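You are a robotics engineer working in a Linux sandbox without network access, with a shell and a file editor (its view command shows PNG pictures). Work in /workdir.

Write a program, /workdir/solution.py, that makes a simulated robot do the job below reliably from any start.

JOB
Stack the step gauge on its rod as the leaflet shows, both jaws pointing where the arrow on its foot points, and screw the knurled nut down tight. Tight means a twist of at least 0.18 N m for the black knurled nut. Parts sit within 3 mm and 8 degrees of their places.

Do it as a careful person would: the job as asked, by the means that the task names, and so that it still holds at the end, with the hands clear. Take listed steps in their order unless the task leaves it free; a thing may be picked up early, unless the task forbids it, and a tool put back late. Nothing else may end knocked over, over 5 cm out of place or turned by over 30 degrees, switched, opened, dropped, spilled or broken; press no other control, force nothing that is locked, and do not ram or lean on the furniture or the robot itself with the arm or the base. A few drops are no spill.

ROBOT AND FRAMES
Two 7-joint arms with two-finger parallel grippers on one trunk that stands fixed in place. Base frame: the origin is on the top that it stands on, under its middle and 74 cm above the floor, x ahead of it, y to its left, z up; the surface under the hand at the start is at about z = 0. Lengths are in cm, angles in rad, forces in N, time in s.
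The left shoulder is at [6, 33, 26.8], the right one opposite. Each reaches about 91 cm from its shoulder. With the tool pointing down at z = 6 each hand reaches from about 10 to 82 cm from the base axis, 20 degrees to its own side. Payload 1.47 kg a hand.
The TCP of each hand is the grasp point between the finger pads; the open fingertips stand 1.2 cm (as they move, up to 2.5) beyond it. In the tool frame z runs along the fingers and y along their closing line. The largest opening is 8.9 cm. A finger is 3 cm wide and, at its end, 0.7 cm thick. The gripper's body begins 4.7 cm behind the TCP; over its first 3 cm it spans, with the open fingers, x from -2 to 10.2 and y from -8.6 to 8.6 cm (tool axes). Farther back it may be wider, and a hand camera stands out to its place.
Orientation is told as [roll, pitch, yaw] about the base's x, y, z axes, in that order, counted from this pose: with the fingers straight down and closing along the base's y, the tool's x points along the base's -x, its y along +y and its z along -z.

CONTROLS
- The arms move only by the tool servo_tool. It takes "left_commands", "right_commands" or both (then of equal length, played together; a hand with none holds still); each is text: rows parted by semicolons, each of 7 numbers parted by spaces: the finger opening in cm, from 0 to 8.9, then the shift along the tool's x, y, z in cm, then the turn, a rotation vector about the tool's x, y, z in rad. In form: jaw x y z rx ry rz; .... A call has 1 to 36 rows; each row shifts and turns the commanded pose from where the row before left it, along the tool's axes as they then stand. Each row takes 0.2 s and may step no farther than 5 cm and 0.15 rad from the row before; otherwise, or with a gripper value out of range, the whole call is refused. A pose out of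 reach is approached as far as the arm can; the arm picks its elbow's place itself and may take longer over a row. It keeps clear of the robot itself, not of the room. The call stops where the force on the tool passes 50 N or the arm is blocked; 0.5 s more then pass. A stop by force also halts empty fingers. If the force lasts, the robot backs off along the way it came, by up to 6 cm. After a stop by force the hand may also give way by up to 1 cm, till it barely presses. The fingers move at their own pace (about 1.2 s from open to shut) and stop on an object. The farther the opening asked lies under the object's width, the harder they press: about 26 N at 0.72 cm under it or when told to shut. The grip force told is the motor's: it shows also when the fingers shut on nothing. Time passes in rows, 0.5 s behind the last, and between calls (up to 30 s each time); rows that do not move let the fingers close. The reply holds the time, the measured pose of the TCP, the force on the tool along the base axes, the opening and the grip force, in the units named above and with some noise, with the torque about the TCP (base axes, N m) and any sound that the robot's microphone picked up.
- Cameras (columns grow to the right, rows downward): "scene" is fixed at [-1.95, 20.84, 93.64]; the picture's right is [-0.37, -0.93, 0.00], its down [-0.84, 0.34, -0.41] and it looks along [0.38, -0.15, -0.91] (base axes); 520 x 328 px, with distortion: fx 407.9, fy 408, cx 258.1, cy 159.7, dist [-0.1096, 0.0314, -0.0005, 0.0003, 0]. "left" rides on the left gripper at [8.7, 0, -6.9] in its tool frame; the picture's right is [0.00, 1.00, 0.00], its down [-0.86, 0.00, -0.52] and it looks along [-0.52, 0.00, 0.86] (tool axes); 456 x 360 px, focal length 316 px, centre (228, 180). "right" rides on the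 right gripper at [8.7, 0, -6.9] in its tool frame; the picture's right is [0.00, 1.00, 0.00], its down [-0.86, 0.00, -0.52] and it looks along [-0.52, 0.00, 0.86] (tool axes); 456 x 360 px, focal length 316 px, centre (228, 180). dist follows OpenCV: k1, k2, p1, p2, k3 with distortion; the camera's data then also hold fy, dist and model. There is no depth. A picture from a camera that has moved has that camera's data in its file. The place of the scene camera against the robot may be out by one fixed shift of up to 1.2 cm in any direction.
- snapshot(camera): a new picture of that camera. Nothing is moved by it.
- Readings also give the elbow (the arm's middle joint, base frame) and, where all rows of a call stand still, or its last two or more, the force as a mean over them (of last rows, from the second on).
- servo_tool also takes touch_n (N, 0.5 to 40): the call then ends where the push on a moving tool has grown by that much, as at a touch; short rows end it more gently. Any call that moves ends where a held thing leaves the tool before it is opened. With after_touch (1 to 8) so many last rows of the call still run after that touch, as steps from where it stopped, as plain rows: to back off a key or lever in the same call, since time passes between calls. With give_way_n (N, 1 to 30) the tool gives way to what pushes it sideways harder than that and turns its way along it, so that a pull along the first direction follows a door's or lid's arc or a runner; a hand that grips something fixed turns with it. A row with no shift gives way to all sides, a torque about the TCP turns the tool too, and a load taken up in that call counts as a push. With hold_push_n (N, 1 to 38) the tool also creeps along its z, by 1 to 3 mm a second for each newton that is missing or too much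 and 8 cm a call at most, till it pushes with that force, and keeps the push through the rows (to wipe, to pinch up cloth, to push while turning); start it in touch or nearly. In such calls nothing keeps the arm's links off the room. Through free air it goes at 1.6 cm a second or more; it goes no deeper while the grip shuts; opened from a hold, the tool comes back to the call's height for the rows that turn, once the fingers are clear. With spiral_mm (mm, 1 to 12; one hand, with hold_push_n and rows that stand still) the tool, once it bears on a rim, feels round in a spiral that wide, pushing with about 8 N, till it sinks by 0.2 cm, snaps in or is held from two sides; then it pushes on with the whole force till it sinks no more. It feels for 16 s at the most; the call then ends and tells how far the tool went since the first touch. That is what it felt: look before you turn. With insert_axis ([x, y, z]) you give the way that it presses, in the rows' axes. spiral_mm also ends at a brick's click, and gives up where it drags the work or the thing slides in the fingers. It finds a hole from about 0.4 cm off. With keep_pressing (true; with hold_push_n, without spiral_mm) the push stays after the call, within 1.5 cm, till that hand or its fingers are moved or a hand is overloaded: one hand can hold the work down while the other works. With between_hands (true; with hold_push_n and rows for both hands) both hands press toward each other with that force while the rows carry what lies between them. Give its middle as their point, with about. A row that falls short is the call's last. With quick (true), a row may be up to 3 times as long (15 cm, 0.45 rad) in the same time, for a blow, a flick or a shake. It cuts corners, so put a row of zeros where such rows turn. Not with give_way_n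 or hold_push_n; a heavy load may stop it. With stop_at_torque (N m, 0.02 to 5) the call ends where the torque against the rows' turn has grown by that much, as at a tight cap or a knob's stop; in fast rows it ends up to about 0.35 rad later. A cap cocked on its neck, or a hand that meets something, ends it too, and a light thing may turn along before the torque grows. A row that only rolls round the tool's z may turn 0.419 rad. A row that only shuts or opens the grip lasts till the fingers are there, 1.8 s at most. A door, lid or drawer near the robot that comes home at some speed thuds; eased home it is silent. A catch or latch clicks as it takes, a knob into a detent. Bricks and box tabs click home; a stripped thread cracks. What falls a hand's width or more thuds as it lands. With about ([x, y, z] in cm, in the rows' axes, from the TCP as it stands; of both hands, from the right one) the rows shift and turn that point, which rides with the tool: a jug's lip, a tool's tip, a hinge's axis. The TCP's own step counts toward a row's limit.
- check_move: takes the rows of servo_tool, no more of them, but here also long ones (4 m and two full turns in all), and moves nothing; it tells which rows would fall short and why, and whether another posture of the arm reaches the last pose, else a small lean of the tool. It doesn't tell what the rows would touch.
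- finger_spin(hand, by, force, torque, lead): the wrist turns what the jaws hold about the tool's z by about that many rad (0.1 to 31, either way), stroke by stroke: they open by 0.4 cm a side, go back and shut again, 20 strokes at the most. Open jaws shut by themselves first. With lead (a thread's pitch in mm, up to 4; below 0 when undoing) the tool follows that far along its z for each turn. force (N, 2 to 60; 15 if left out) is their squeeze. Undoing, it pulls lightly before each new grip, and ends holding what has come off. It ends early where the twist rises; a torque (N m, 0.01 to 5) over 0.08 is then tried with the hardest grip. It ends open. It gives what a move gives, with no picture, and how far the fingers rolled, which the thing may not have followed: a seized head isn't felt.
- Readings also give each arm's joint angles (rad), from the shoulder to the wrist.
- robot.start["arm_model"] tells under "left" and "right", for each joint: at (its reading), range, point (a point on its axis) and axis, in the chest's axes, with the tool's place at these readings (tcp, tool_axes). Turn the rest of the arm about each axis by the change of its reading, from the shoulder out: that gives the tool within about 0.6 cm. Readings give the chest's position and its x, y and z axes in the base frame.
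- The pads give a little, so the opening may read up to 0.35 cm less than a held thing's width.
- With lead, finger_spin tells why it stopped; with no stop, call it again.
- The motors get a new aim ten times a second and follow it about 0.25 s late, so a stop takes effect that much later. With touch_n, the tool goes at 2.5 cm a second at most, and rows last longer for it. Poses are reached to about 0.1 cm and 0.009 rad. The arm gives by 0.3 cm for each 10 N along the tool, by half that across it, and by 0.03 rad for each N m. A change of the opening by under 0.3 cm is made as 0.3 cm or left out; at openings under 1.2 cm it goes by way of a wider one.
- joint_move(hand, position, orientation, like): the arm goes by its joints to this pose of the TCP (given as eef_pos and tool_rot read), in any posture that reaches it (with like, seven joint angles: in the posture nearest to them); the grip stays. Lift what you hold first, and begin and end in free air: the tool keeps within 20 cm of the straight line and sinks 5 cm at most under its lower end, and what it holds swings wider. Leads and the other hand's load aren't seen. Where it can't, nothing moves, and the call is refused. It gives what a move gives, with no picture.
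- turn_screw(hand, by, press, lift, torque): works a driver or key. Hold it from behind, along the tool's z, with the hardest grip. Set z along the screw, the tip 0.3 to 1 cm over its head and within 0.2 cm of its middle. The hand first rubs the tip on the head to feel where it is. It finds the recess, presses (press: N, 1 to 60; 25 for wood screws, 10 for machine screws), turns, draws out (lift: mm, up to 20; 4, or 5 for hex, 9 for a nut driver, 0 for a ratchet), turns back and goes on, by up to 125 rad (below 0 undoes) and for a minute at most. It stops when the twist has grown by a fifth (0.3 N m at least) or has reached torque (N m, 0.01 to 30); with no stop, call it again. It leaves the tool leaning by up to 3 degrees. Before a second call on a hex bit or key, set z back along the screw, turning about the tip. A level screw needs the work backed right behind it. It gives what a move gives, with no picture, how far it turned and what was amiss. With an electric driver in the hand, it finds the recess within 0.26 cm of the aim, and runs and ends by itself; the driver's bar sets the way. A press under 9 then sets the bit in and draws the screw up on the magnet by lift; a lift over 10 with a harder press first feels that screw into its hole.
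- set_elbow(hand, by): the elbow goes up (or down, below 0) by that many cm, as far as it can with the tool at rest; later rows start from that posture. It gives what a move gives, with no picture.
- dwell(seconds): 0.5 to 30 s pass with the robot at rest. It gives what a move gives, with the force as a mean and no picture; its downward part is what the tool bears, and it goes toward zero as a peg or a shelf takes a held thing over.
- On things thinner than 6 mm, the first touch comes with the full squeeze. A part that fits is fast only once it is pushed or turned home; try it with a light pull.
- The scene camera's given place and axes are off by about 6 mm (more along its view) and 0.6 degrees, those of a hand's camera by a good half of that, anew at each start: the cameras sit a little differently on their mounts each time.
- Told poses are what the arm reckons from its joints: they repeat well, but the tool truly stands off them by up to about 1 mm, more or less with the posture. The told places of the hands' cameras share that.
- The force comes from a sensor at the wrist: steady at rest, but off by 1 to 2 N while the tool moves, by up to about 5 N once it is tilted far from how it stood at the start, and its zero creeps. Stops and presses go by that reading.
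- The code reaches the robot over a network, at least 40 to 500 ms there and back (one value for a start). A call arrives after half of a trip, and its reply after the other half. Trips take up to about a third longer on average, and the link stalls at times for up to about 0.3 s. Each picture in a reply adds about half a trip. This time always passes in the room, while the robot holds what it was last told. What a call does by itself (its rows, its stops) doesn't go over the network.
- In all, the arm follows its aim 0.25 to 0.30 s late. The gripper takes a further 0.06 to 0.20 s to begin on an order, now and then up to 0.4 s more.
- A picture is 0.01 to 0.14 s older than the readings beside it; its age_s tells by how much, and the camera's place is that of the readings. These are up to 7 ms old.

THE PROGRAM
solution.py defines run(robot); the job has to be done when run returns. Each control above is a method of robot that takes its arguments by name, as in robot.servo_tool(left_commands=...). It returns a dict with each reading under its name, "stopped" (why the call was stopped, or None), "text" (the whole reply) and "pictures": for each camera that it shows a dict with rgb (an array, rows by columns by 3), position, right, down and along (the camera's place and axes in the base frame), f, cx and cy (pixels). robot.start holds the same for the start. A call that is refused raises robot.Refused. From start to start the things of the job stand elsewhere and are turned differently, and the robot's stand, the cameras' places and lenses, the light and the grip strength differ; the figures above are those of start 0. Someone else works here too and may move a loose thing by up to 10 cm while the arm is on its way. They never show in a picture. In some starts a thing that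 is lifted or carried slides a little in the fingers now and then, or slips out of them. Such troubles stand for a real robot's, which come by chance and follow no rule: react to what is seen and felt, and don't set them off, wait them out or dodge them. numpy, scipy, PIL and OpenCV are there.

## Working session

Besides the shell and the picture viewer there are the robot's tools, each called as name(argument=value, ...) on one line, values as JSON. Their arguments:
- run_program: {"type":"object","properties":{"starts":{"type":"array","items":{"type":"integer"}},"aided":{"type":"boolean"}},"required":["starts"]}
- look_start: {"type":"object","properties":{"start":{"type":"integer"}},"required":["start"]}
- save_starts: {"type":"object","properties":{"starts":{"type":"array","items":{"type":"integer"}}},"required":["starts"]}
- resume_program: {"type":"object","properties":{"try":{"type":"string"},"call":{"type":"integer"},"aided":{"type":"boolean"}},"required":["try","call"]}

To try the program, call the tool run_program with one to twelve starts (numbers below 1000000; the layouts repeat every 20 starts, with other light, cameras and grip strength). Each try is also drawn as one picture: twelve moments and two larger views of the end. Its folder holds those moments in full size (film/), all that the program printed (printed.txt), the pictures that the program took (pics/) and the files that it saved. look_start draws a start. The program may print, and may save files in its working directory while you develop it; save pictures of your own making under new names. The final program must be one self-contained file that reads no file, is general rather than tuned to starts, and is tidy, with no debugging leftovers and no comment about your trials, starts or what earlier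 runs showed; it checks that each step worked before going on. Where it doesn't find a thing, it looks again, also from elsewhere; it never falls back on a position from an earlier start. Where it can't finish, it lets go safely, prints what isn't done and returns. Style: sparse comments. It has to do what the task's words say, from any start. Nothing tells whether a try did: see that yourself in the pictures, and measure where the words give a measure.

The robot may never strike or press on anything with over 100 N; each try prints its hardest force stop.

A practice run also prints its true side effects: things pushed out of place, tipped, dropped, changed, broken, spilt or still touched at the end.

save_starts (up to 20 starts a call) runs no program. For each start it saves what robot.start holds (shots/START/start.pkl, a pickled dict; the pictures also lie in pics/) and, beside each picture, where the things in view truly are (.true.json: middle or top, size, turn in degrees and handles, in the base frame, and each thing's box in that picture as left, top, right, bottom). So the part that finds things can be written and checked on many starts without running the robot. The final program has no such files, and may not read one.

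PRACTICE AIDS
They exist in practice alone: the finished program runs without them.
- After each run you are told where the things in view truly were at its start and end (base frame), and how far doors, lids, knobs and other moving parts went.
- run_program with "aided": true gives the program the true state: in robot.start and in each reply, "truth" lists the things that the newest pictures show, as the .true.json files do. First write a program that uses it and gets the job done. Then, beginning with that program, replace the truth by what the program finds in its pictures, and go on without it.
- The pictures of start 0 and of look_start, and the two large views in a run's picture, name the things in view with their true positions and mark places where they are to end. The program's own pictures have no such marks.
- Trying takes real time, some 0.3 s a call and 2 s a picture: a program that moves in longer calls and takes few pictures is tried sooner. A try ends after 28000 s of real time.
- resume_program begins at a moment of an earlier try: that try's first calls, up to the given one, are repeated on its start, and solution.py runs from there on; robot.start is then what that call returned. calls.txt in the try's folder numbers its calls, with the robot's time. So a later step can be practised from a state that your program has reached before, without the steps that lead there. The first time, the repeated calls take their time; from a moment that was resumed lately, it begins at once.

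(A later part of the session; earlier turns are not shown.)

```bash
cd /workdir && sed -n 1400,1680p solution.py
```

```text
UNSEEN = Boxes.spanning([12, 70, -60, 60, 0, 16], [42, 80, -50, 50, 0, 27], [57, 99, -90, 90, 0, 90])
SQUEEZE = 0.8
ROD_TIP = ROD_TOP - 0.15
THREAD_START = 0.6
TORQUES = 7 * [0.27] + 7 * [0.22]  # a weak grip may slip short of the first
ON_PLATE = table_grid((-4.5, -1.5, 1.5, 4.5), (-2.8, 0, 2.8), PLATE_TOP)
SEARCH = sorted((np.array([0.32 * (i + j % 2 / 2), 0.28 * j, 0]) for i in range(-3, 4) for j in range(-2, 3)),
                key=lambda s: np.hypot(s[0], 1.5 * s[1]))[:17]


def ways_of(shifts, turns=()):
    return np.array([[*s, 0, 0, 0] for s in shifts] + [[0, 0, 0, *t] for t in turns], float).T


def nearest_likeness(part, R):
    """The rotation nearest to R that leaves the part looking the same."""
    S = max(part.symmetries, key=lambda S: np.trace(S.T @ R))
    return S @ turn(Z * turn_of(S.T @ R) * (part.form == "round"))


def between_pads(part, grasp, width):
    """The part's pose in the tool once the closing pads have turned and centred it."""
    sideways, pivot = turn(X * np.pi / 2), (fingertip(width) - 0.5) * Z
    R = sideways.T @ laid_flat(part, sideways @ grasp.R) @ grasp.R.T if width < 5 else np.eye(3)
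    grasp = Pose(pivot - R @ pivot, R) @ grasp
    return grasp.shifted(-Y * grasp(part.middle)[1])


def misplacement(thing, pose):
    """How far a part is from pose, and by what angle."""
    R = pose.R.T @ thing.pose.R
    return np.linalg.norm(thing.pose.p - pose.p), np.linalg.norm(turn_of(nearest_likeness(thing.kind, R).T @ R))


class Scene:
    """What is known of the table, and the looking that tells it."""

    def __init__(self, robot):
        self.rig = Rig(robot, lambda: solids(self.things()) if self.fixtures else UNSEEN)
        self.foot, self.foot_views, self.fixtures, self.loose, self.stacked, self.stale = None, [], [], [], 0, True
        self.first_lenses = [camera_offset(View(robot.start["pictures"][arm.name], arm)) for arm in self.rig.arms]

    def seat(self, index):
        below = sum(part.height for part in STACK[:index])
        return self.foot.pose @ Pose([0, 0, STACK_BASE + below + STACK[index].height / 2])

    def stack(self):
        return [Thing(STACK[i], self.seat(i)) for i in range(self.stacked)]

    def things(self, but=None):
        return [t for t in self.fixtures + self.stack() + self.loose if t is not but]

    def arms_for(self, point):
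        return sorted(self.rig.arms, key=lambda arm: -arm.side * point[1])

    def pictures(self, arms, point, azimuths, elevation, distance):
        views = (self.rig.look(viewpoints(arms, point, azimuth, rad(elevation), distance)) for azimuth in azimuths)
        return list(filter(None, views))

    def round_about(self, point, turns, distance):
        arms = self.arms_for(point)
        azimuth = heading(point - arms[0].points[0])
        return self.pictures(arms, point, azimuth + arms[0].side * np.array(turns), 66, distance)

    def foot_pictures(self, arm):
        point, azimuth = self.foot.pose.p + 8 * Z, heading(self.foot.pose.R[:, 1])
        return self.pictures([arm], point, (azimuth - 0.8, azimuth + 0.8), 52, 24)

    def find_fixtures(self):
        views = []
        for x, azimuth in ((34, 0.0), (30, 0.7), (38, -0.7)):
            for arm in self.rig.arms[::-1]:
                options = viewpoints([arm], np.array([x, arm.side * 16, 0]), azimuth * arm.side, rad(78), 52)
                views += filter(None, [self.rig.look(options)])
            if len({view.arm for view in views}) < 2:
                continue
            foot = find_fixture(FOOT, views, np.arange(12, 48), np.arange(-26, 27), rad(np.arange(0, 360, 6)))
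            leaflet = find_fixture(LEAFLET, views, np.arange(32, 58), np.arange(-28, 29), rad(np.arange(-110, -69, 2)))
            boards = find_boards(views, [foot, leaflet])
            if foot.score > 8 and leaflet.score > 20 and min(b.score for b in boards) > 0.6:
                self.foot, self.fixtures = foot, [foot, *boards, leaflet, Thing(BENCH, Pose(leaflet.pose(9.65 * Y)))]
                return views
        raise Missing("the foot, the leaflet and the boards were not all found")

    def survey(self, everywhere=False):
        """Finds the foot, the boards, the leaflet and the parts still to be stacked, and checks the cameras."""
        arms = self.rig.arms
        for arm, first in zip(arms, self.first_lenses):
            arm.lens, arm.lens_weight = first
        self.loose, self.foot_views, feet = [], [], []
        views = self.find_fixtures()
        boards, cover = self.fixtures[1:3], hiders(self.stack())
        for arm, board in zip(self.arms_for(boards[0].pose.p), boards):
            views += self.round_about(board.pose.p + Z, (-0.8, 0.8, 2.35, -2.35), 34)
            close = self.foot_pictures(arm)
            self.foot_views += close
            feet += [settled(self.foot, close, cover)] if close else []
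        feet = [t.pose for t in feet if t.share > max(t.share for t in feet) - 0.25]
        if feet:
            self.foot.pose = Pose(np.mean([t.p for t in feet], 0), feet[0].R)
        for point in table_grid((20, 40), (42, 14, -14, -42), 1) if everywhere else ():
            views += self.round_about(point, (-0.8, 0.8), 36)
        fit([self.foot, *boards], views + self.foot_views, (10, 8, 6, 4, 3, 2, 2), cover, arms)
        share = evidence(self.foot, self.foot_views or views, hiders(self.stack()))[1]
        if share < 0.5:
            raise Missing("the foot was not seen clearly")
        wanted = STACK[self.stacked + any(arm.held for arm in arms):]
        self.loose = find_parts(wanted, views, self.things(), self.foot.pose(ON_PLATE) if everywhere else ())
        fit([self.foot, *boards, *self.loose], views + self.foot_views, (2, 1.5), hiders(self.stack()), arms)
        self.stale = False

    def locate(self, part):
        """The loose part of this kind that lies flattest; it is searched for if none is known."""
        for search in (None, False, True):
            if search is not None:
                self.survey(everywhere=search)
            known = [t for t in self.loose if t.kind is part]
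            if known:
                return min(known, key=lambda t: t.tilt)
        raise Lost(f"the {part.name} was not found")

    def inspect(self, thing):
        """Looks at a loose part closely from two sides, corrects its pose and returns the pictures."""
        others, spot = self.things(thing), np.array([*thing.middle[:2], BOARD_TOP])
        arms, cover, views = self.arms_for(spot), hiders(others), []
        points, easy = thing.pose(thing.kind.edges[::3, :3]), heading(spot - arms[0].points[0]) + arms[0].side * 1.57
        options = [(cost + 6 * cover.hide(goal(CAMERA_AT), points).mean() + 0.4 * abs(abs(swing) - 0.8), arm, goal)
                   for swing in np.arange(-7, 9) * np.pi / 8
                   for cost, arm, goal in viewpoints(arms, spot, easy + swing, rad(60), 17, [0])]
        while len(views) < 2 and (view := self.rig.look(options)):
            views.append(view)
            angles = [np.arccos(min(1.0, view.eye.R[:, 2] @ goal.R @ CAMERA_AXES[:, 2])) for _, _, goal in options]
            options = [(cost + 4 * max(0.0, 0.7 - angle), *rest)
                       for (cost, *rest), angle in zip(options, angles) if angle > 0.35]
        if not views:
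            raise Trouble(f"no camera gets near the {thing.kind.name}")
        rivals = {t.kind for t in self.loose if (t.kind is JAW) == (thing.kind is JAW)}
        readings = read_spot(spot, rivals, views, others, 7)
        best = max(readings.pop(thing.kind), refined(thing, views, others), key=lambda t: t.score)
        if best.score < max([2.0] + [t.score - 1.5 for t in readings.values()]) or best.share < 0.42:
            raise Missing(f"the {thing.kind.name} is not where it was")
        if best.ways is FLAT:
            fit([best], views, (2, 1.5), cover, list({v.arm for v in views}))
        thing.pose = best.pose
        return views

    def fit_held(self, kind, view, grasp, ways, reaches=(8, 6, 4, 3, 2, 1.5)):
        cover, thing = hiders(self.things()), Thing(kind, view.tool @ grasp, ways)
        fit([thing], [view], reaches, cover)
        thing.score, thing.share = evidence(thing, [view], cover)
        return thing

    def fit_slid(self, kind, view):
        """The best fit of a held part that may have slid and swung between the pads."""
        arm, axes = view.arm, view.tool.R.T
        pivot = Pose((fingertip(arm.span) - 0.5) * Z)
        starts = [(pivot @ Pose(R=turn(swing * Y)) @ pivot.inverse() @ arm.grasp).shifted(-slide * axes[:, 2])
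                  for slide in (-0.3, 0, 0.4, 0.9) for swing in (0, 0.15, -0.15, 0.35, -0.35)]
        return max((self.fit_held(kind, view, grasp, ways_of(axes, [axes[1]]), (5, 4, 3, 2, 1.5)) for grasp in starts),
                   key=lambda t: t.score)

    def see_taken(self, arm, flat):
        """Measures how the part sits in the fingers that have just shut on it, and notes how it looks there."""
        view = self.rig.picture(arm)
        view.held, line = Boxes(), view.tool.R[:, 1]
        best = self.fit_held(arm.held, view, arm.grasp, ways_of([unit(np.cross(line, Z)), line]))
        if not flat or best.share < 0.5:
            free = self.fit_slid(arm.held, view)
            best = free if free.score > best.score + 1.0 else best
        if best.share < 0.45:
            best = Thing(arm.held, view.tool @ arm.grasp)
        arm.take_over(best, view)

    def see_held(self, arm):
        """Takes a picture, and follows the part if it has moved in the fingers."""
        arm.feel_held()
        view = self.rig.picture(arm)
        view.held = Boxes()
        still = self.fit_held(arm.looks, view, arm.grasp, FIXED, ()).share
        arm.in_doubt = False
        if still < 0.72:
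            marks = np.c_[arm.looks.edges[:, :-1], arm.looks.edges[:, -1] / 4]
            moved = self.fit_slid(Kind(arm.held.name, np.r_[arm.held.edges, marks], Boxes()), view)
            grasp = view.tool.inverse() @ moved.pose
            if moved.share > 0.45 and self.fit_held(arm.looks, view, grasp, FIXED, ()).share > still + 0.05:
                arm.regrasp(grasp)
            arm.in_doubt = still < 0.35 and moved.share <= 0.45
        known = self.fit_held(arm.held, view, arm.grasp, FIXED, ())
        afresh = self.fit_held(arm.held, view, arm.grasp, ways_of(view.tool.R.T, [view.tool.R[:, 1]]))
        if misplacement(afresh, known.pose)[1] > rad(7) and afresh.share > 0.6 and afresh.score > known.score + 0.8:
            arm.take_over(afresh, view)
        view.held = arm.held.solid.at(view.tool @ arm.grasp)
        return view

    def see_foot(self, view):
        """Corrects the foot's place by a new picture, whose errors the part in the same hand shares."""
        cover = hiders(self.stack())
        now = settled(self.foot, [view], cover)
        moved = np.linalg.norm(now.pose(np.eye(3) * 3) - self.foot.pose(np.eye(3) * 3), axis=1).max()
        if now.share < 0.55 or moved > 0.7:
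            raise Missing("the foot is not where it was")
        self.foot_views = self.foot_views[:4] + [view]
        fit([self.foot], self.foot_views, (3, 2, 1.5), cover)
        self.foot.pose = Pose(0.4 * self.foot.pose.p + 0.6 * now.pose.p, now.pose.R)

    def sits(self, index, views, ways=FLAT, above=0.0):
        """Whether the pictures show a part of the stack in its place."""
        seat, stack = self.seat(index).shifted(above * Z), self.stack()
        thing, cover = Thing(STACK[index], seat, ways), hiders([self.foot] + stack[:index] + stack[index + 1:])
        fit([thing], views, (5, 4, 3, 2, 1.5), cover)
        (shift, angle), share = misplacement(thing, seat), evidence(thing, views, cover)[1]
        return share > 0.4 and shift < 0.35 and angle < rad(5)


class Job:
    """Handles the parts."""

    def __init__(self, robot):
        self.scene = Scene(robot)
        self.rig = self.scene.rig

    def open_wide(self, arm):
        room = self.rig.obstacles()
        fitting = [w for w in (8.9, 7, 5) if clearance(hand_boxes(w), arm.pose.p, arm.pose.R, room)[0] > 0.6]
        self.rig.grip(arm, max(fitting + [arm.opening]))

    def close_on(self, arm, tool, width, name):
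        """Lowers the open hand to tool and shuts it on a part of that width; else takes it back."""
        rig, above, opening = self.rig, arm.aim, arm.opening
        if not rig.slide(arm, tool, 0.4, touch_n=4) and np.linalg.norm(arm.pose.p - tool.p) > 0.25:
            rig.slide(arm, above)
            raise Missing(f"the fingers met something on the way to the {name}")
        rig.grip(arm, width - SQUEEZE)
        if not arm.opening + 0.25 < arm.width < width + 0.3:
            rig.grip(arm, opening)
            rig.slide(arm, above)
            raise Missing(f"the fingers missed the {name}")

    def pick(self, thing, views, grip, target):
        rig, arm, others = self.rig, target.arm, self.scene.things(thing)
        room = solids(others)
        wider = [by for by in (1.3, 1.9) if way_out_gap(hand_boxes(grip.span, by), target.tool, room) > 0.4]
        rig.grip(arm, grip.span + max(wider, default=RELEASE))
        rig.travel(arm, target.tool.shifted(target.rise), target.q)
        view = rig.picture(arm)
        again = refined(thing, views + [view], others)
        glimpse = Thing(thing.kind, again.pose)
        fit([glimpse], [view], (4, 3, 2), hiders(others))
        if evidence(glimpse, [view], hiders(others))[0] < -0.3:
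            raise Missing(f"the {thing.kind.name} is not where it was")
        tool = again.pose @ Pose(R=nearest_likeness(thing.kind, again.pose.R.T @ thing.pose.R)) @ Pose(grip.p, grip.R)
        rig.slide(arm, tool.shifted(target.rise))
        self.close_on(arm, tool, grip.width, thing.kind.name)
        self.scene.loose.remove(thing)
        arm.held, arm.span = thing.kind, float(grip.width)
        grasp = Pose(grip.p, grip.R).inverse().shifted((tool.p - arm.pose.p) @ arm.pose.R)
        arm.grasp = between_pads(arm.held, grasp, arm.span)
        self.scene.see_taken(arm, again.ways is FLAT)
        rig.slide(arm, tool.shifted(target.rise), 1.0)

    def release(self, arm, above):
        self.rig.grip(arm, arm.span + RELEASE)
        arm.held = None
        self.rig.slide(arm, above, 1.2)

    def lay(self, arm, tool):
        """Sets the held part down by touch, with the tool at about this pose."""
        rig, part, fixtures = self.rig, arm.held, self.scene.fixtures
        self.scene.see_held(arm)
        low = tool.shifted(Z * (1.0 - clearance(arm.boxes(), tool.p, tool.R, Boxes(), 99)[0]
                                + ground(fixtures, (tool @ arm.grasp).p)))
        if rig.slide(arm, low, 0.5, touch_n=4):
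            rig.slide(arm, low.shifted(-2.0 * Z), 0.07, touch_n=2.5)
        arm.feel_held()
        pose = arm.pose @ arm.grasp
        middle = pose(part.middle)
        self.scene.loose.append(Thing(part, standing(part, laid_flat(part, pose.R), middle, ground(fixtures, middle))))
        self.release(arm, arm.aim.shifted(PICK_RISE * Z))
        self.open_wide(arm)
```

```bash
cd /workdir && sed -n 1680,1940p solution.py
```

```text
    def mount(self, arm, tool):
        """Threads the held part on the rod and lowers it to its seat, with the tool turned about as given."""
        rig, scene, part, index = self.rig, self.scene, arm.held, self.scene.stacked
        spin = Pose(R=nearest_likeness(part, scene.seat(index).R.T @ tool.R @ arm.grasp.R))
        stop, spare = THREAD_START * (part is NUT), SHORTFALL * (part is not JAW)
        tip = ROD_TIP + part.height / 2 - scene.seat(index).p[2] - stop

        def tool_at(height):
            return (scene.seat(index) @ spin @ arm.grasp.inverse()).shifted((height + stop) * Z)

        def look():
            view = scene.see_held(arm)
            gap = clearance(hand_boxes(arm.span, RELEASE), tool_at(spare).p, tool_at(0).R, rig.obstacles())[0]
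            if arm.in_doubt or gap < -0.1:
                raise Trouble(f"the {part.name} has slid in the fingers")
            return view

        for height in (1.2, 0.7):
            scene.see_foot(look())
            rig.slide(arm, tool_at(tip + height), 0.5, touch_n=4)
        probe = Probe(rig, arm, tool_at, 3.2 if part is JAW else 4.5)
        with contextlib.suppress(Slipped):
            probe.find_bore(tip, look)
            probe.run_down()
            if abs(probe.reached) > 0.5:
                raise Trouble(f"the {part.name} stops {probe.reached:.1f} cm off its seat")
        above = tool_at(tip + ROD_RISE)
        self.release(arm, above)
        if not scene.sits(index, [rig.picture(arm)], above=stop):
            self.close_on(arm, tool_at(0), arm.span, part.name)
            self.release(arm, above)
        scene.stacked += 1
        self.open_wide(arm)

    def drag(self, thing, target, shift):
        """Draws a part along with the shut fingertips on its top."""
        rig, arm = self.rig, target.arm
        rig.grip(arm, 0)
        rig.travel(arm, target.tool.shifted(target.rise), target.q)
        if rig.slide(arm, target.tool.shifted(0.6 * Z), 0.5, touch_n=4):
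            rig.slide(arm, target.tool.shifted(-0.8 * Z), 0.07, touch_n=3)
        rig.slide(arm, arm.aim.shifted(shift), 0.3, hold_push_n=5, insert_axis=(-arm.aim.R[2]).tolist())
        rig.slide(arm, arm.aim.shifted(target.rise))
        self.open_wide(arm)
        thing.pose = thing.pose.shifted(shift)

    def planner(self, part, lies, but=None):
        return Planner(self.rig, part, self.scene.things(but), self.scene.seat(self.scene.stacked), lies)

    def fetch(self, part, lies, offered):
        """Picks the part up and returns the arm; where no hand can take it as it lies, draws it into the open."""
        thing = self.scene.locate(part)
        views = self.scene.inspect(thing)
        planner = self.planner(part, lies, thing)
        for grip, target in itertools.islice(planner.picks(thing, offered), 8):
            with contextlib.suppress(Unreachable):
                self.pick(thing, views, grip, target)
                return target.arm
        offered.clear()
        for target, shift in itertools.islice(planner.drags(thing), 6):
            with contextlib.suppress(Unreachable):
                return self.drag(thing, target, shift)
        raise Trouble(f"no grip on the {part.name} was found")

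    def carry(self, arm, lies, may_mount):
        self.scene.see_held(arm)
        for target in itertools.islice(self.planner(arm.held, lies).places(arm, may_mount and not arm.in_doubt), 12):
            with contextlib.suppress(Unreachable):
                self.rig.travel(arm, target.tool.shifted(target.rise), target.q)
                return target
        raise Trouble(f"no place for the {arm.held.name} was found")

    def back_off(self):
        """Lifts a hand that is down at the rod or at the table, and opens a hand that has lost its part."""
        foot = self.scene.foot
        for arm in self.rig.arms:
            height = ROD_TOP + 7 if foot and np.linalg.norm((arm.pose.p - foot.pose.p)[:2]) < 5 else 10
            if arm.pose.p[2] < height:
                self.rig.slide(arm, Pose([*arm.aim.p[:2], height], arm.aim.R), 0.5)
            if not arm.holding:
                arm.held = None
                self.open_wide(arm)

    def add(self, part):
        """Brings the next part onto the rod, by way of a free place where it has to be turned or gripped anew."""
        lies, offered, misfits, troubles = [], set(), 0, []
        for _ in range(14):
            try:
                if self.scene.stale:
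                    self.scene.survey()
                arm = next((a for a in self.rig.arms if a.held), None) or self.fetch(part, lies, offered)
                if arm is None:
                    continue
                target = self.carry(arm, lies, misfits < 2)
                if target.mounts:
                    misfits += 1
                    return self.mount(arm, target.tool)
                self.lay(arm, target.tool)
                lies, misfits = lies + [round(self.scene.loose[-1].tilt / (np.pi / 2))], 0
                offered.clear()
            except Trouble as trouble:
                self.back_off()
                troubles.append(str(trouble))
                if isinstance(trouble, Lost) or troubles.count(str(trouble)) > 4:
                    raise
                empty = not any(a.held for a in self.rig.arms)
                self.scene.stale |= empty or isinstance(trouble, Missing)
                if empty:
                    lies, misfits = [], 0
        raise Trouble(f"the {part.name} could not be brought onto the rod")

    def over_nut(self, width):
        """Brings an open hand upright over the nut, with room for its wrist to roll both ways."""
        rig, options = self.rig, []
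        top = self.scene.seat(len(STACK) - 1).p + (fingertip(width) - 0.5) * Z
        for arm, yaw in itertools.product(rig.arms, np.arange(12) * np.pi / 6):
            tool = Pose(top, turn(Z * yaw) @ TOOL_DOWN)
            q = rig.posture(arm, tool, hand_boxes(width, 1.5), 5 * Z, 2.0)
            if q is not None:
                room = rig.elbow_room(arm, q, hand_boxes(width), rig.obstacles(), rig.rest(rig.other(arm))[1])
                cost = abs(q[6] + 1.2) + 0.05 * np.linalg.norm(top - arm.points[0]) - 0.3 * room
                options.append((cost, arm, tool, q))
        for _, arm, tool, q in sorted(options, key=lambda option: option[0]):
            with contextlib.suppress(Unreachable):
                rig.grip(arm, width + 1.2)
                rig.travel(arm, tool.shifted(5 * Z), q)
                self.scene.see_foot(rig.picture(arm))
                return arm, Pose([*self.scene.foot.pose.p[:2], top[2]], tool.R)
        raise Trouble("no hand gets over the nut")

    def screw(self):
        """Turns the nut down till it takes the torque, setting the hand true again after each call."""
        rig, width = self.rig, 2 * NUT.outline[0, 0]
        arm, tool = self.over_nut(width)
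        self.close_on(arm, tool, width, NUT.name)
        for torque in TORQUES:
            rig.grip(arm, width + 1.2)
            rig.slide(arm, Pose(tool.p, turn(Z * (heading(arm.pose.R[:, 1]) - np.pi / 2)) @ TOOL_DOWN))
            stopped = rig.call("finger_spin", hand=arm.name, by=7.5, force=15, torque=torque, lead=1.0)["stopped"]
            arm.aim = arm.pose
            if stopped:
                break
        rig.grip(arm, width + 1.2)
        rig.slide(arm, arm.aim.shifted(6 * Z))
        self.open_wide(arm)
        if "torque asked" not in (stopped or ""):
            raise Trouble(f"the nut is not tight: {stopped or 'it keeps turning'}")

    def tighten(self):
        for tries_left in (2, 1, 0):
            try:
                if self.scene.stale:
                    self.scene.survey()
                return self.screw()
            except Trouble as trouble:
                self.back_off()
                self.scene.stale |= isinstance(trouble, Missing)
                if not tries_left:
                    raise

    def check(self):
        views = self.scene.foot_pictures(self.scene.arms_for(self.scene.foot.pose.p)[0])
        fit([self.scene.foot], views, (6, 4, 3, 2), hiders(self.scene.stack()))
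        doubtful = [part.name for i, part in enumerate(STACK)
                    if not self.scene.sits(i, views, ways_of([X, Y, Z], [Z]) if part is NUT else FLAT)]
        if doubtful:
            raise Trouble("not seen to sit right: " + ", ".join(doubtful))

    def leave(self):
        """Sets down what a hand still holds and takes both hands away."""
        self.back_off()
        for arm in sorted(self.rig.arms, key=lambda arm: not arm.held):
            with contextlib.suppress(Trouble):
                if arm.held:
                    self.lay(arm, self.carry(arm, [], False).tool)
            with contextlib.suppress(Trouble):
                if arm.held:
                    self.lay(arm, arm.aim)
            with contextlib.suppress(Trouble):
                self.rig.park(arm)


class Probe:
    """Feels the held part down the rod. Heights count from where it should stop; tool_at gives the pose for each."""

    def __init__(self, rig, arm, tool_at, push):
        self.rig, self.arm, self.tool_at, self.push = rig, arm, tool_at, push
        self.shift, self.zero = np.zeros(3), rig.press(arm, arm.aim)

    @property
    def reached(self):
        return self.arm.pose.p[2] - self.tool_at(0).p[2]

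    def force_at(self, height):
        force = self.rig.press(self.arm, self.tool_at(height).shifted(self.shift)) - self.zero
        self.arm.feel_held()
        return force

    def feel_down(self, height, lowest, patience=5, creep=np.inf):
        """Sinks in small steps, giving way sideways; tells whether it got to lowest or was borne before.

        A part that lets the hand sink by creep under load is swinging in the fingers."""
        level, stalled, free = np.inf, 0, self.reached
        for _ in range(60):
            force = self.force_at(height)
            side, loaded = force * [1, 1, 0], force[2] > 1.6
            level, stalled = (level, stalled + 1) if loaded and self.reached > level - 0.05 else (self.reached, 0)
            free = free if loaded else self.reached
            if self.reached < max(lowest, free - creep) or stalled >= patience or self.reached > height + 0.7:
                break
            if np.linalg.norm(side) > 0.5:
                self.shift = self.shift + side / 70 + 0.02 * unit(side) * loaded
            height -= np.clip((self.push - force[2]) / 33, -0.1, 0.14)
        return self.reached < lowest

    def find_bore(self, tip, look):
        ahead = turn(Z * (heading(self.arm.aim.R[:, 1]) + np.pi / 2))
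        height, jams = tip + 0.4, 0
        for offset in SEARCH:
            self.shift = ahead @ offset
            if self.feel_down(height, max(tip - 1.0, 0.5), creep=0.45):
                return
            jams += self.reached < tip - 0.55
            if jams > 2:
                raise Trouble(f"the {self.arm.held.name} jams on the rod")
            height = max(height - 0.1, self.reached + 0.2, tip + 0.1)
            self.force_at(height)
            look()
        raise Trouble(f"the bore of the {self.arm.held.name} was not found")

    def run_down(self):
        while self.reached > 0.7:
            height = max(0.5, self.reached - 2.5)
            free = self.rig.slide(self.arm, self.tool_at(height).shifted(self.shift), 0.4, touch_n=2 * self.push)
            self.shift = self.shift + (self.arm.force - self.zero) * [1, 1, 0] / 70
            if not free and not self.feel_down(self.reached, self.reached - 0.6):
                return
        self.feel_down(self.reached - 0.1, -0.6, 2)


def run(robot):
    job = Job(robot)
    try:
        for arm in job.rig.arms:
            job.rig.slide(arm, Pose([34, arm.pose.p[1], 38], arm.pose.R), 3)
        for part in STACK:
            job.add(part)
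        job.tighten()
        job.check()
    except (Trouble, robot.Refused) as trouble:
        left = [part.name for part in STACK[job.scene.stacked:]]
        print("Not done:", trouble, *(["- still to be stacked:", ", ".join(left)] if left else []))
    job.leave()
```

run_program(starts=[400,401,402,403,404,405,406,407,408,409,410,411], aided=false)

```text
start 400: the program ran to its end; ended at 971 s after 532 calls; force stops 0; side effects: none; picture: runs/031_start400/film.png
truly, at the start (base frame, cm): step gauge foot middle [34.2, 10.4, 7.3], turned -112.0 degrees; tall steel stacking block middle [42.8, 42.4, 1.2], turned -14.0 degrees; measuring jaw middle [42.2, -16.3, 0.5], turned 94.0 degrees; white ceramic stacking block middle [33.7, 36.4, 2.8], turned -25.0 degrees; grey carbide stacking block middle [43.6, 25.3, 2.3], turned 70.0 degrees; measuring jaw middle [26.8, -10.4, 2.3], turned -85.0 degrees; short steel stacking block middle [39.6, 32.4, 2.6], turned -138.0 degrees; blue thrust collar middle [31.5, -7.3, 2.3], turned 97.0 degrees; black knurled nut middle [33.0, -19.4, 2.6], turned -156.0 degrees; beige step gauge board middle [31.5, -12.5, 0.9], turned -85.0 degrees; grey step gauge board middle [37.2, 30.3, 0.9], turned -77.0 degrees; step gauge leaflet middle [59.0, 9.9, 13.3], turned -88.0 degrees
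truly, at the end (base frame, cm): step gauge foot middle [34.2, 10.4, 7.3], turned -112.0 degrees; tall steel stacking block middle [34.2, 10.4, 3.7], turned -112.0 degrees; measuring jaw middle [34.9, 12.2, 9.7], turned -112.0 degrees; white ceramic stacking block middle [34.2, 10.4, 7.2], turned 68.0 degrees; grey carbide stacking block middle [34.1, 10.4, 8.7], turned 158.0 degrees; measuring jaw middle [34.9, 12.2, 5.7], turned -112.0 degrees; short steel stacking block middle [34.1, 10.4, 10.9], turned -22.0 degrees; blue thrust collar middle [34.1, 10.4, 12.2], turned -179.0 degrees; black knurled nut middle [34.2, 10.4, 13.5], turned -138.0 degrees; yellow polishing cloth middle [10.0, -63.3, 1.9], its own corners [[4.5, -63.5, 0.1], [10.0, -71.5, 0.1], [15.1, -71.2, 0.5], [8.9, -49.4, 0.1]], 27% lying open

start 401: the program ran to its end; ended at 1318 s after 707 calls; force stops 0; side effects: none; picture: runs/031_start401/film.png
truly, at the start (base frame, cm): step gauge foot middle [26.7, 11.4, 7.3], turned 179.0 degrees; tall steel stacking block middle [28.4, 31.4, 3.3], turned -44.0 degrees; measuring jaw middle [35.1, -4.9, 2.3], turned 71.0 degrees; white ceramic stacking block middle [24.7, 37.9, 1.2], turned -162.0 degrees; grey carbide stacking block middle [31.9, 25.5, 2.3], turned 68.0 degrees; measuring jaw middle [26.6, -0.8, 2.3], turned -32.0 degrees; short steel stacking block middle [24.2, 24.1, 2.6], turned -170.0 degrees; blue thrust collar middle [22.2, -15.6, 1.2], turned -9.0 degrees; black knurled nut middle [17.1, -5.7, 1.4], turned -104.0 degrees; step gauge leaflet middle [51.6, 3.0, 13.3], turned -82.0 degrees; beige step gauge board middle [26.6, -7.5, 0.9], turned -105.0 degrees; grey step gauge board middle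 [23.6, 27.4, 0.9], turned -80.0 degrees
truly, at the end (base frame, cm): step gauge foot middle [26.7, 11.4, 7.3], turned 179.0 degrees; tall steel stacking block middle [26.7, 11.4, 3.7], turned 89.0 degrees; measuring jaw middle [28.7, 11.4, 9.7], turned 179.0 degrees; white ceramic stacking block middle [26.7, 11.4, 7.2], turned 89.0 degrees; grey carbide stacking block middle [26.7, 11.4, 8.7], turned 179.0 degrees; measuring jaw middle [28.7, 11.4, 5.7], turned 179.0 degrees; short steel stacking block middle [26.7, 11.4, 10.9], turned 89.0 degrees; blue thrust collar middle [26.7, 11.4, 12.2], turned 157.0 degrees; black knurled nut middle [26.7, 11.4, 13.5], turned 175.0 degrees; yellow polishing cloth middle [5.0, -63.3, 1.9], its own corners [[-0.5, -63.5, 0.1], [5.0, -71.5, 0.1], [10.1, -71.2, 0.5], [3.9, -49.4, 0.1]], 27% lying open

start 402: the program ran to its end; ended at 901 s after 524 calls; force stops 0; side effects: none; picture: runs/031_start402/film.png
truly, at the start (base frame, cm): step gauge foot middle [34.0, 1.3, 7.3], turned 5.0 degrees; tall steel stacking block middle [40.6, 29.3, 3.3], turned 43.0 degrees; measuring jaw middle [37.6, -11.1, 2.3], turned -73.0 degrees; white ceramic stacking block middle [44.6, 16.6, 1.2], turned 59.0 degrees; grey carbide stacking block middle [24.8, 14.1, 1.3], turned 51.0 degrees; measuring jaw middle [28.0, -10.9, 2.3], turned 99.0 degrees; short steel stacking block middle [34.7, 28.6, 2.5], turned -73.0 degrees; blue thrust collar middle [35.4, -23.7, 2.3], turned -101.0 degrees; black knurled nut middle [22.7, -20.1, 1.4], turned 79.0 degrees; grey step gauge board middle [33.6, 22.6, 0.9], turned -93.0 degrees; step gauge leaflet middle [58.0, -4.9, 13.3], turned -96.0 degrees; beige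 step gauge board middle [34.6, -15.5, 0.9], turned -107.0 degrees
truly, at the end (base frame, cm): step gauge foot middle [34.0, 1.3, 7.3], turned 5.0 degrees; tall steel stacking block middle [34.0, 1.2, 3.7], turned 95.0 degrees; measuring jaw middle [32.0, 1.1, 9.7], turned 5.0 degrees; white ceramic stacking block middle [34.0, 1.3, 7.2], turned 5.0 degrees; grey carbide stacking block middle [34.0, 1.3, 8.7], turned -85.0 degrees; measuring jaw middle [32.0, 1.1, 5.7], turned 5.0 degrees; short steel stacking block middle [34.0, 1.3, 10.9], turned -175.0 degrees; blue thrust collar middle [34.0, 1.3, 12.2], turned -115.0 degrees; black knurled nut middle [34.0, 1.3, 13.5], turned -74.0 degrees; yellow polishing cloth middle [10.0, -68.3, 1.9], its own corners [[4.5, -68.5, 0.1], [10.0, -76.5, 0.1], [15.1, -76.2, 0.5], [8.9, -54.4, 0.1]], 27% lying open

start 403: the program ran to its end; ended at 1087 s after 504 calls; force stops 0; side effects: none; picture: runs/031_start403/film.png
truly, at the start (base frame, cm): step gauge foot middle [34.2, -1.0, 7.3], turned -171.0 degrees; tall steel stacking block middle [42.8, 16.1, 1.2], turned 98.0 degrees; measuring jaw middle [41.9, -30.1, 1.3], turned 36.0 degrees; white ceramic stacking block middle [23.4, 18.1, 2.8], turned -148.0 degrees; grey carbide stacking block middle [34.4, 32.8, 0.5], turned 97.0 degrees; measuring jaw middle [31.2, -15.1, 2.3], turned -64.0 degrees; short steel stacking block middle [32.2, 21.4, 2.6], turned 41.0 degrees; blue thrust collar middle [24.6, -18.6, 2.3], turned 102.0 degrees; black knurled nut middle [32.7, -21.8, 2.6], turned 175.0 degrees; step gauge leaflet middle [55.1, -2.9, 13.3], turned -93.0 degrees; grey step gauge board middle [30.9, 21.9, 0.9], turned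 -83.0 degrees; beige step gauge board middle [32.5, -22.4, 0.9], turned -84.0 degrees
truly, at the end (base frame, cm): step gauge foot middle [34.2, -1.0, 7.3], turned -171.0 degrees; tall steel stacking block middle [34.2, -0.9, 3.7], turned -171.0 degrees; measuring jaw middle [36.1, -0.7, 9.7], turned -172.0 degrees; white ceramic stacking block middle [34.2, -1.0, 7.2], turned -81.0 degrees; grey carbide stacking block middle [34.2, -1.0, 8.7], turned 99.0 degrees; measuring jaw middle [36.1, -0.7, 5.7], turned -171.0 degrees; short steel stacking block middle [34.2, -1.0, 10.9], turned 99.0 degrees; blue thrust collar middle [34.2, -1.0, 12.2], turned -34.0 degrees; black knurled nut middle [34.2, -1.0, 13.5], turned -62.0 degrees; yellow polishing cloth middle [10.0, -73.3, 1.9], its own corners [[4.5, -73.5, 0.1], [10.0, -81.5, 0.1], [15.1, -81.2, 0.5], [8.9, -59.4, 0.1]], 27% lying open

start 404: the program ran to its end; ended at 1175 s after 599 calls; force stops 0; side effects: none; picture: runs/031_start404/film.png
truly, at the start (base frame, cm): step gauge foot middle [23.5, 9.0, 7.3], turned -82.0 degrees; tall steel stacking block middle [28.9, 41.2, 1.2], turned -158.0 degrees; measuring jaw middle [34.5, -0.9, 2.3], turned -6.0 degrees; white ceramic stacking block middle [26.6, 18.9, 2.8], turned -24.0 degrees; grey carbide stacking block middle [31.2, 17.8, 0.5], turned 102.0 degrees; measuring jaw middle [39.8, -16.9, 1.8], turned 156.0 degrees; short steel stacking block middle [23.6, 31.9, 2.5], turned 79.0 degrees; blue thrust collar middle [21.0, -1.9, 1.1], turned -117.0 degrees; black knurled nut middle [27.5, -15.0, 2.6], turned -109.0 degrees; step gauge leaflet middle [55.4, 10.7, 13.3], turned -90.0 degrees; beige step gauge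 board middle [30.5, -8.7, 0.9], turned -90.0 degrees; grey step gauge board middle [30.9, 29.0, 0.9], turned -67.0 degrees
truly, at the end (base frame, cm): step gauge foot middle [23.5, 9.0, 7.3], turned -81.0 degrees; tall steel stacking block middle [23.5, 9.0, 3.7], turned 99.0 degrees; measuring jaw middle [23.2, 11.0, 5.7], turned -82.0 degrees; white ceramic stacking block middle [23.5, 9.0, 7.2], turned -171.0 degrees; grey carbide stacking block middle [23.5, 9.0, 8.7], turned 9.0 degrees; measuring jaw middle [23.2, 10.9, 9.7], turned -82.0 degrees; short steel stacking block middle [23.6, 9.0, 10.9], turned 99.0 degrees; blue thrust collar middle [23.5, 9.0, 12.2], turned -77.0 degrees; black knurled nut middle [23.5, 9.0, 13.5], turned 85.0 degrees; yellow polishing cloth middle [5.1, -63.3, 1.9], its own corners [[-0.5, -63.5, 0.1], [5.0, -71.5, 0.1], [10.1, -71.2, 0.5], [4.0, -49.4, 0.1]], 27% lying open

start 405: the program ran to its end; ended at 1472 s after 681 calls; force stops 0; side effects: none; picture: runs/031_start405/film.png
truly, at the start (base frame, cm): step gauge foot middle [26.1, 4.4, 7.3], turned 124.0 degrees; tall steel stacking block middle [27.1, 26.3, 3.3], turned -26.0 degrees; measuring jaw middle [34.2, -26.6, 2.3], turned 70.0 degrees; white ceramic stacking block middle [25.8, 31.3, 2.8], turned 155.0 degrees; grey carbide stacking block middle [33.8, 28.1, 2.3], turned -8.0 degrees; measuring jaw middle [28.7, -11.5, 2.3], turned 146.0 degrees; short steel stacking block middle [39.4, 32.5, 2.6], turned 31.0 degrees; blue thrust collar middle [24.7, -22.3, 1.1], turned 86.0 degrees; black knurled nut middle [40.9, -25.1, 2.6], turned -57.0 degrees; step gauge leaflet middle [59.2, 7.9, 13.3], turned -94.0 degrees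; grey step gauge board middle [32.2, 26.6, 0.9], turned -84.0 degrees; beige step gauge board middle [35.1, -18.7, 0.9], turned -102.0 degrees
truly, at the end (base frame, cm): step gauge foot middle [26.1, 4.4, 7.3], turned 124.0 degrees; tall steel stacking block middle [26.1, 4.4, 3.7], turned 34.0 degrees; measuring jaw middle [27.1, 2.7, 5.7], turned 123.0 degrees; white ceramic stacking block middle [26.0, 4.3, 7.2], turned -146.0 degrees; grey carbide stacking block middle [26.1, 4.3, 8.7], turned -146.0 degrees; measuring jaw middle [27.2, 2.7, 9.7], turned 124.0 degrees; short steel stacking block middle [26.1, 4.4, 10.9], turned -56.0 degrees; blue thrust collar middle [26.1, 4.4, 12.2], turned -134.0 degrees; black knurled nut middle [26.1, 4.4, 13.5], turned -52.0 degrees; yellow polishing cloth middle [10.0, -68.3, 1.9], its own corners [[4.5, -68.5, 0.1], [10.0, -76.5, 0.1], [15.1, -76.2, 0.5], [8.9, -54.4, 0.1]], 27% lying open

start 406: the program ran to its end; ended at 1321 s after 698 calls; force stops 0; side effects: none; picture: runs/031_start406/film.png
truly, at the start (base frame, cm): step gauge foot middle [31.6, 7.2, 7.3], turned 25.0 degrees; tall steel stacking block middle [30.9, 23.0, 3.3], turned -165.0 degrees; measuring jaw middle [38.1, -8.1, 2.3], turned 148.0 degrees; white ceramic stacking block middle [18.7, 36.2, 1.2], turned 99.0 degrees; grey carbide stacking block middle [29.5, 28.8, 2.3], turned -23.0 degrees; measuring jaw middle [47.0, -7.8, 0.5], turned -94.0 degrees; short steel stacking block middle [36.6, 29.0, 2.6], turned 72.0 degrees; blue thrust collar middle [43.9, -17.8, 2.3], turned -83.0 degrees; black knurled nut middle [28.4, -20.0, 2.6], turned 75.0 degrees; step gauge leaflet middle [51.7, 19.3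, 13.3], turned -93.0 degrees; beige step gauge board middle [36.0, -11.9, 0.9], turned -90.0 degrees; grey step gauge board middle [29.3, 30.3, 0.9], turned -86.0 degrees
truly, at the end (base frame, cm): step gauge foot middle [31.6, 7.2, 7.3], turned 25.0 degrees; tall steel stacking block middle [31.6, 7.2, 3.7], turned -65.0 degrees; measuring jaw middle [29.8, 6.4, 5.7], turned 25.0 degrees; white ceramic stacking block middle [31.6, 7.2, 7.2], turned -155.0 degrees; grey carbide stacking block middle [31.6, 7.2, 8.7], turned 115.0 degrees; measuring jaw middle [29.8, 6.4, 9.7], turned 25.0 degrees; short steel stacking block middle [31.6, 7.2, 10.9], turned -156.0 degrees; blue thrust collar middle [31.6, 7.2, 12.2], turned 42.0 degrees; black knurled nut middle [31.6, 7.2, 13.5], turned 35.0 degrees; yellow polishing cloth middle [10.1, -63.3, 1.9], its own corners [[4.5, -63.5, 0.1], [10.0, -71.5, 0.1], [15.1, -71.2, 0.5], [9.0, -49.4, 0.1]], 27% lying open

start 407: the program ran to its end; ended at 1214 s after 686 calls; force stops 0; side effects: none; picture: runs/031_start407/film.png
truly, at the start (base frame, cm): step gauge foot middle [21.2, 2.8, 7.3], turned -111.0 degrees; tall steel stacking block middle [29.0, 29.5, 3.3], turned -167.0 degrees; measuring jaw middle [36.4, -22.5, 1.5], turned 110.0 degrees; white ceramic stacking block middle [20.4, 29.7, 2.8], turned -51.0 degrees; grey carbide stacking block middle [27.0, 16.0, 1.2], turned -111.0 degrees; measuring jaw middle [24.2, -24.4, 0.5], turned -175.0 degrees; short steel stacking block middle [38.3, 27.6, 0.8], turned 113.0 degrees; blue thrust collar middle [27.0, -13.8, 2.3], turned 116.0 degrees; black knurled nut middle [32.7, -11.3, 2.6], turned -101.0 degrees; step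 gauge leaflet middle [50.1, 10.2, 13.3], turned -89.0 degrees; grey step gauge board middle [27.4, 25.1, 0.9], turned -87.0 degrees; beige step gauge board middle [26.8, -15.0, 0.9], turned -86.0 degrees
truly, at the end (base frame, cm): step gauge foot middle [21.2, 2.9, 7.3], turned -111.0 degrees; tall steel stacking block middle [21.2, 2.8, 3.7], turned 159.0 degrees; measuring jaw middle [21.9, 4.7, 9.7], turned -111.0 degrees; white ceramic stacking block middle [21.2, 2.8, 7.2], turned 159.0 degrees; grey carbide stacking block middle [21.2, 2.8, 8.7], turned -21.0 degrees; measuring jaw middle [21.9, 4.7, 5.7], turned -111.0 degrees; short steel stacking block middle [21.2, 2.8, 10.9], turned 69.0 degrees; blue thrust collar middle [21.3, 2.8, 12.2], turned -79.0 degrees; black knurled nut middle [21.2, 2.9, 13.5], turned -27.0 degrees; yellow polishing cloth middle [5.1, -68.3, 1.9], its own corners [[-0.5, -68.5, 0.1], [5.0, -76.5, 0.1], [10.1, -76.2, 0.5], [4.0, -54.4, 0.1]], 27% lying open

start 408: the program ran to its end; ended at 1230 s after 616 calls; force stops 0; side effects: none; picture: runs/031_start408/film.png
truly, at the start (base frame, cm): step gauge foot middle [29.4, 2.1, 7.3], turned -132.0 degrees; tall steel stacking block middle [29.7, 28.2, 3.3], turned 13.0 degrees; measuring jaw middle [30.3, -24.1, 2.3], turned -144.0 degrees; white ceramic stacking block middle [21.3, 18.3, 1.9], turned -120.0 degrees; grey carbide stacking block middle [32.0, 34.4, 2.3], turned -57.0 degrees; measuring jaw middle [19.7, -19.1, 1.9], turned 173.0 degrees; short steel stacking block middle [39.6, 23.6, 1.2], turned 62.0 degrees; blue thrust collar middle [29.3, -14.2, 2.3], turned 33.0 degrees; black knurled nut middle [19.0, -25.3, 1.3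], turned 87.0 degrees; step gauge leaflet middle [52.1, -3.9, 13.3], turned -97.0 degrees; beige step gauge board middle [28.8, -17.9, 0.9], turned -94.0 degrees; grey step gauge board middle [29.0, 26.7, 0.9], turned -77.0 degrees
truly, at the end (base frame, cm): step gauge foot middle [29.4, 2.1, 7.3], turned -132.0 degrees; tall steel stacking block middle [29.4, 2.1, 3.7], turned -132.0 degrees; measuring jaw middle [30.7, 3.6, 5.7], turned -133.0 degrees; white ceramic stacking block middle [29.4, 2.1, 7.2], turned 47.0 degrees; grey carbide stacking block middle [29.4, 2.2, 8.7], turned -42.0 degrees; measuring jaw middle [56.5, -50.6, 0.5], turned -89.0 degrees; short steel stacking block middle [39.6, 23.6, 1.2], turned 62.0 degrees; blue thrust collar middle [29.3, -14.2, 2.3], turned 33.0 degrees; black knurled nut middle [19.0, -25.3, 1.3], turned 87.0 degrees; yellow polishing cloth middle [5.0, -68.3, 1.9], its own corners [[-0.5, -68.5, 0.1], [5.0, -76.5, 0.1], [10.1, -76.2, 0.5], [3.9, -54.4, 0.1]], 27% lying open
Not done: the jaw was not found - still to be stacked: jaw, 15 mm steel block, collar, nut

start 409: the program ran to its end; ended at 1038 s after 575 calls; force stops 0; side effects: none; picture: runs/031_start409/film.png
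truly, at the start (base frame, cm): step gauge foot middle [30.3, 9.1, 7.3], turned -97.0 degrees; tall steel stacking block middle [39.8, 30.2, 1.2], turned 7.0 degrees; measuring jaw middle [40.2, -16.3, 2.3], turned 74.0 degrees; white ceramic stacking block middle [26.5, 20.6, 2.8], turned 35.0 degrees; grey carbide stacking block middle [33.1, 26.4, 2.3], turned -66.0 degrees; measuring jaw middle [35.9, -9.1, 2.3], turned -87.0 degrees; short steel stacking block middle [35.6, 19.1, 2.6], turned 143.0 degrees; blue thrust collar middle [24.4, -10.5, 1.1], turned 79.0 degrees; black knurled nut middle [28.2, -1.4, 1.4], turned 167.0 degrees; step gauge leaflet middle [56.3, 5.8, 13.3], turned -95.0 degrees; grey step gauge board middle [30.0, 26.6, 0.9], turned -86.0 degrees; beige step gauge board middle [32.8, -12.1, 0.9], turned -98.0 degrees
truly, at the end (base frame, cm): step gauge foot middle [30.3, 9.1, 7.3], turned -97.0 degrees; tall steel stacking block middle [30.3, 9.1, 3.7], turned -97.0 degrees; measuring jaw middle [30.5, 11.0, 5.7], turned -97.0 degrees; white ceramic stacking block middle [30.3, 9.0, 7.2], turned 173.0 degrees; grey carbide stacking block middle [30.3, 9.1, 8.7], turned -7.0 degrees; measuring jaw middle [30.6, 11.0, 9.7], turned -98.0 degrees; short steel stacking block middle [30.2, 9.1, 10.9], turned 83.0 degrees; blue thrust collar middle [30.3, 9.1, 12.2], turned 98.0 degrees; black knurled nut middle [30.3, 9.1, 13.5], turned -38.0 degrees; yellow polishing cloth middle [10.0, -63.3, 1.9], its own corners [[4.5, -63.5, 0.1], [10.0, -71.5, 0.1], [15.1, -71.2, 0.5], [8.9, -49.4, 0.1]], 27% lying open

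start 410: the program ran to its end; ended at 1036 s after 602 calls; force stops 0; side effects: none; picture: runs/031_start410/film.png
truly, at the start (base frame, cm): step gauge foot middle [35.0, 9.7, 7.3], turned -162.0 degrees; tall steel stacking block middle [33.2, 32.6, 3.3], turned -30.0 degrees; measuring jaw middle [41.8, -14.2, 1.8], turned 116.0 degrees; white ceramic stacking block middle [24.0, 39.0, 1.2], turned -18.0 degrees; grey carbide stacking block middle [20.5, 29.6, 1.2], turned -96.0 degrees; measuring jaw middle [31.1, -7.8, 2.3], turned -162.0 degrees; short steel stacking block middle [40.1, 32.9, 1.2], turned 16.0 degrees; blue thrust collar middle [29.9, -21.1, 2.3], turned -73.0 degrees; black knurled nut middle [22.8, -19.9, 1.4], turned 159.0 degrees; step gauge leaflet middle [56.8, 1.9, 13.3], turned -93.0 degrees; beige step gauge board middle [32.3, -13.9, 0.9], turned -111.0 degrees; grey step gauge board middle [29.0, 27.6, 0.9], turned -97.0 degrees
truly, at the end (base frame, cm): step gauge foot middle [35.0, 9.7, 7.3], turned -162.0 degrees; tall steel stacking block middle [35.0, 9.7, 3.7], turned 18.0 degrees; measuring jaw middle [36.9, 10.3, 9.7], turned -162.0 degrees; white ceramic stacking block middle [35.1, 9.7, 7.2], turned -163.0 degrees; grey carbide stacking block middle [35.0, 9.8, 8.7], turned -72.0 degrees; measuring jaw middle [36.9, 10.4, 5.7], turned -162.0 degrees; short steel stacking block middle [35.0, 9.7, 10.9], turned -163.0 degrees; blue thrust collar middle [35.1, 9.7, 12.2], turned 160.0 degrees; black knurled nut middle [35.0, 9.7, 13.5], turned 89.0 degrees; yellow polishing cloth middle [10.0, -63.3, 1.9], its own corners [[4.5, -63.5, 0.1], [10.0, -71.5, 0.1], [15.1, -71.2, 0.5], [8.9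, -49.4, 0.1]], 27% lying open

start 411: the program ran to its end; ended at 1372 s after 742 calls; force stops 0; side effects: none; picture: runs/031_start411/film.png
truly, at the start (base frame, cm): step gauge foot middle [25.3, 2.9, 7.3], turned -105.0 degrees; tall steel stacking block middle [17.3, 30.3, 1.2], turned 100.0 degrees; measuring jaw middle [31.7, -14.4, 2.3], turned 12.0 degrees; white ceramic stacking block middle [33.7, 37.6, 1.2], turned -8.0 degrees; grey carbide stacking block middle [33.6, 30.2, 2.3], turned 38.0 degrees; measuring jaw middle [21.6, -18.9, 2.3], turned -179.0 degrees; short steel stacking block middle [23.7, 25.0, 2.5], turned 108.0 degrees; blue thrust collar middle [31.9, -21.4, 2.3], turned 106.0 degrees; black knurled nut middle [22.3, -28.9, 1.2], turned 171.0 degrees; step gauge leaflet middle [52.9, 2.1, 13.3], turned -92.0 degrees; beige step gauge board middle [29.3, -18.5, 0.9], turned -80.0 degrees; grey step gauge board middle [29.6, 26.2, 0.9], turned -79.0 degrees
truly, at the end (base frame, cm): step gauge foot middle [25.2, 2.9, 7.3], turned -105.0 degrees; tall steel stacking block middle [25.3, 2.9, 3.7], turned 74.0 degrees; measuring jaw middle [25.7, 4.8, 5.7], turned -105.0 degrees; white ceramic stacking block middle [25.2, 2.9, 7.2], turned -15.0 degrees; grey carbide stacking block middle [25.2, 2.9, 8.7], turned -106.0 degrees; measuring jaw middle [25.8, 4.8, 9.7], turned -105.0 degrees; short steel stacking block middle [25.2, 2.9, 10.9], turned -16.0 degrees; blue thrust collar middle [25.3, 2.9, 12.2], turned -64.0 degrees; black knurled nut middle [25.2, 2.9, 13.5], turned -53.0 degrees; yellow polishing cloth middle [5.0, -68.3, 1.9], its own corners [[-0.5, -68.5, 0.1], [5.0, -76.5,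 0.1], [10.1, -76.2, 0.5], [3.9, -54.4, 0.1]], 27% lying open
```

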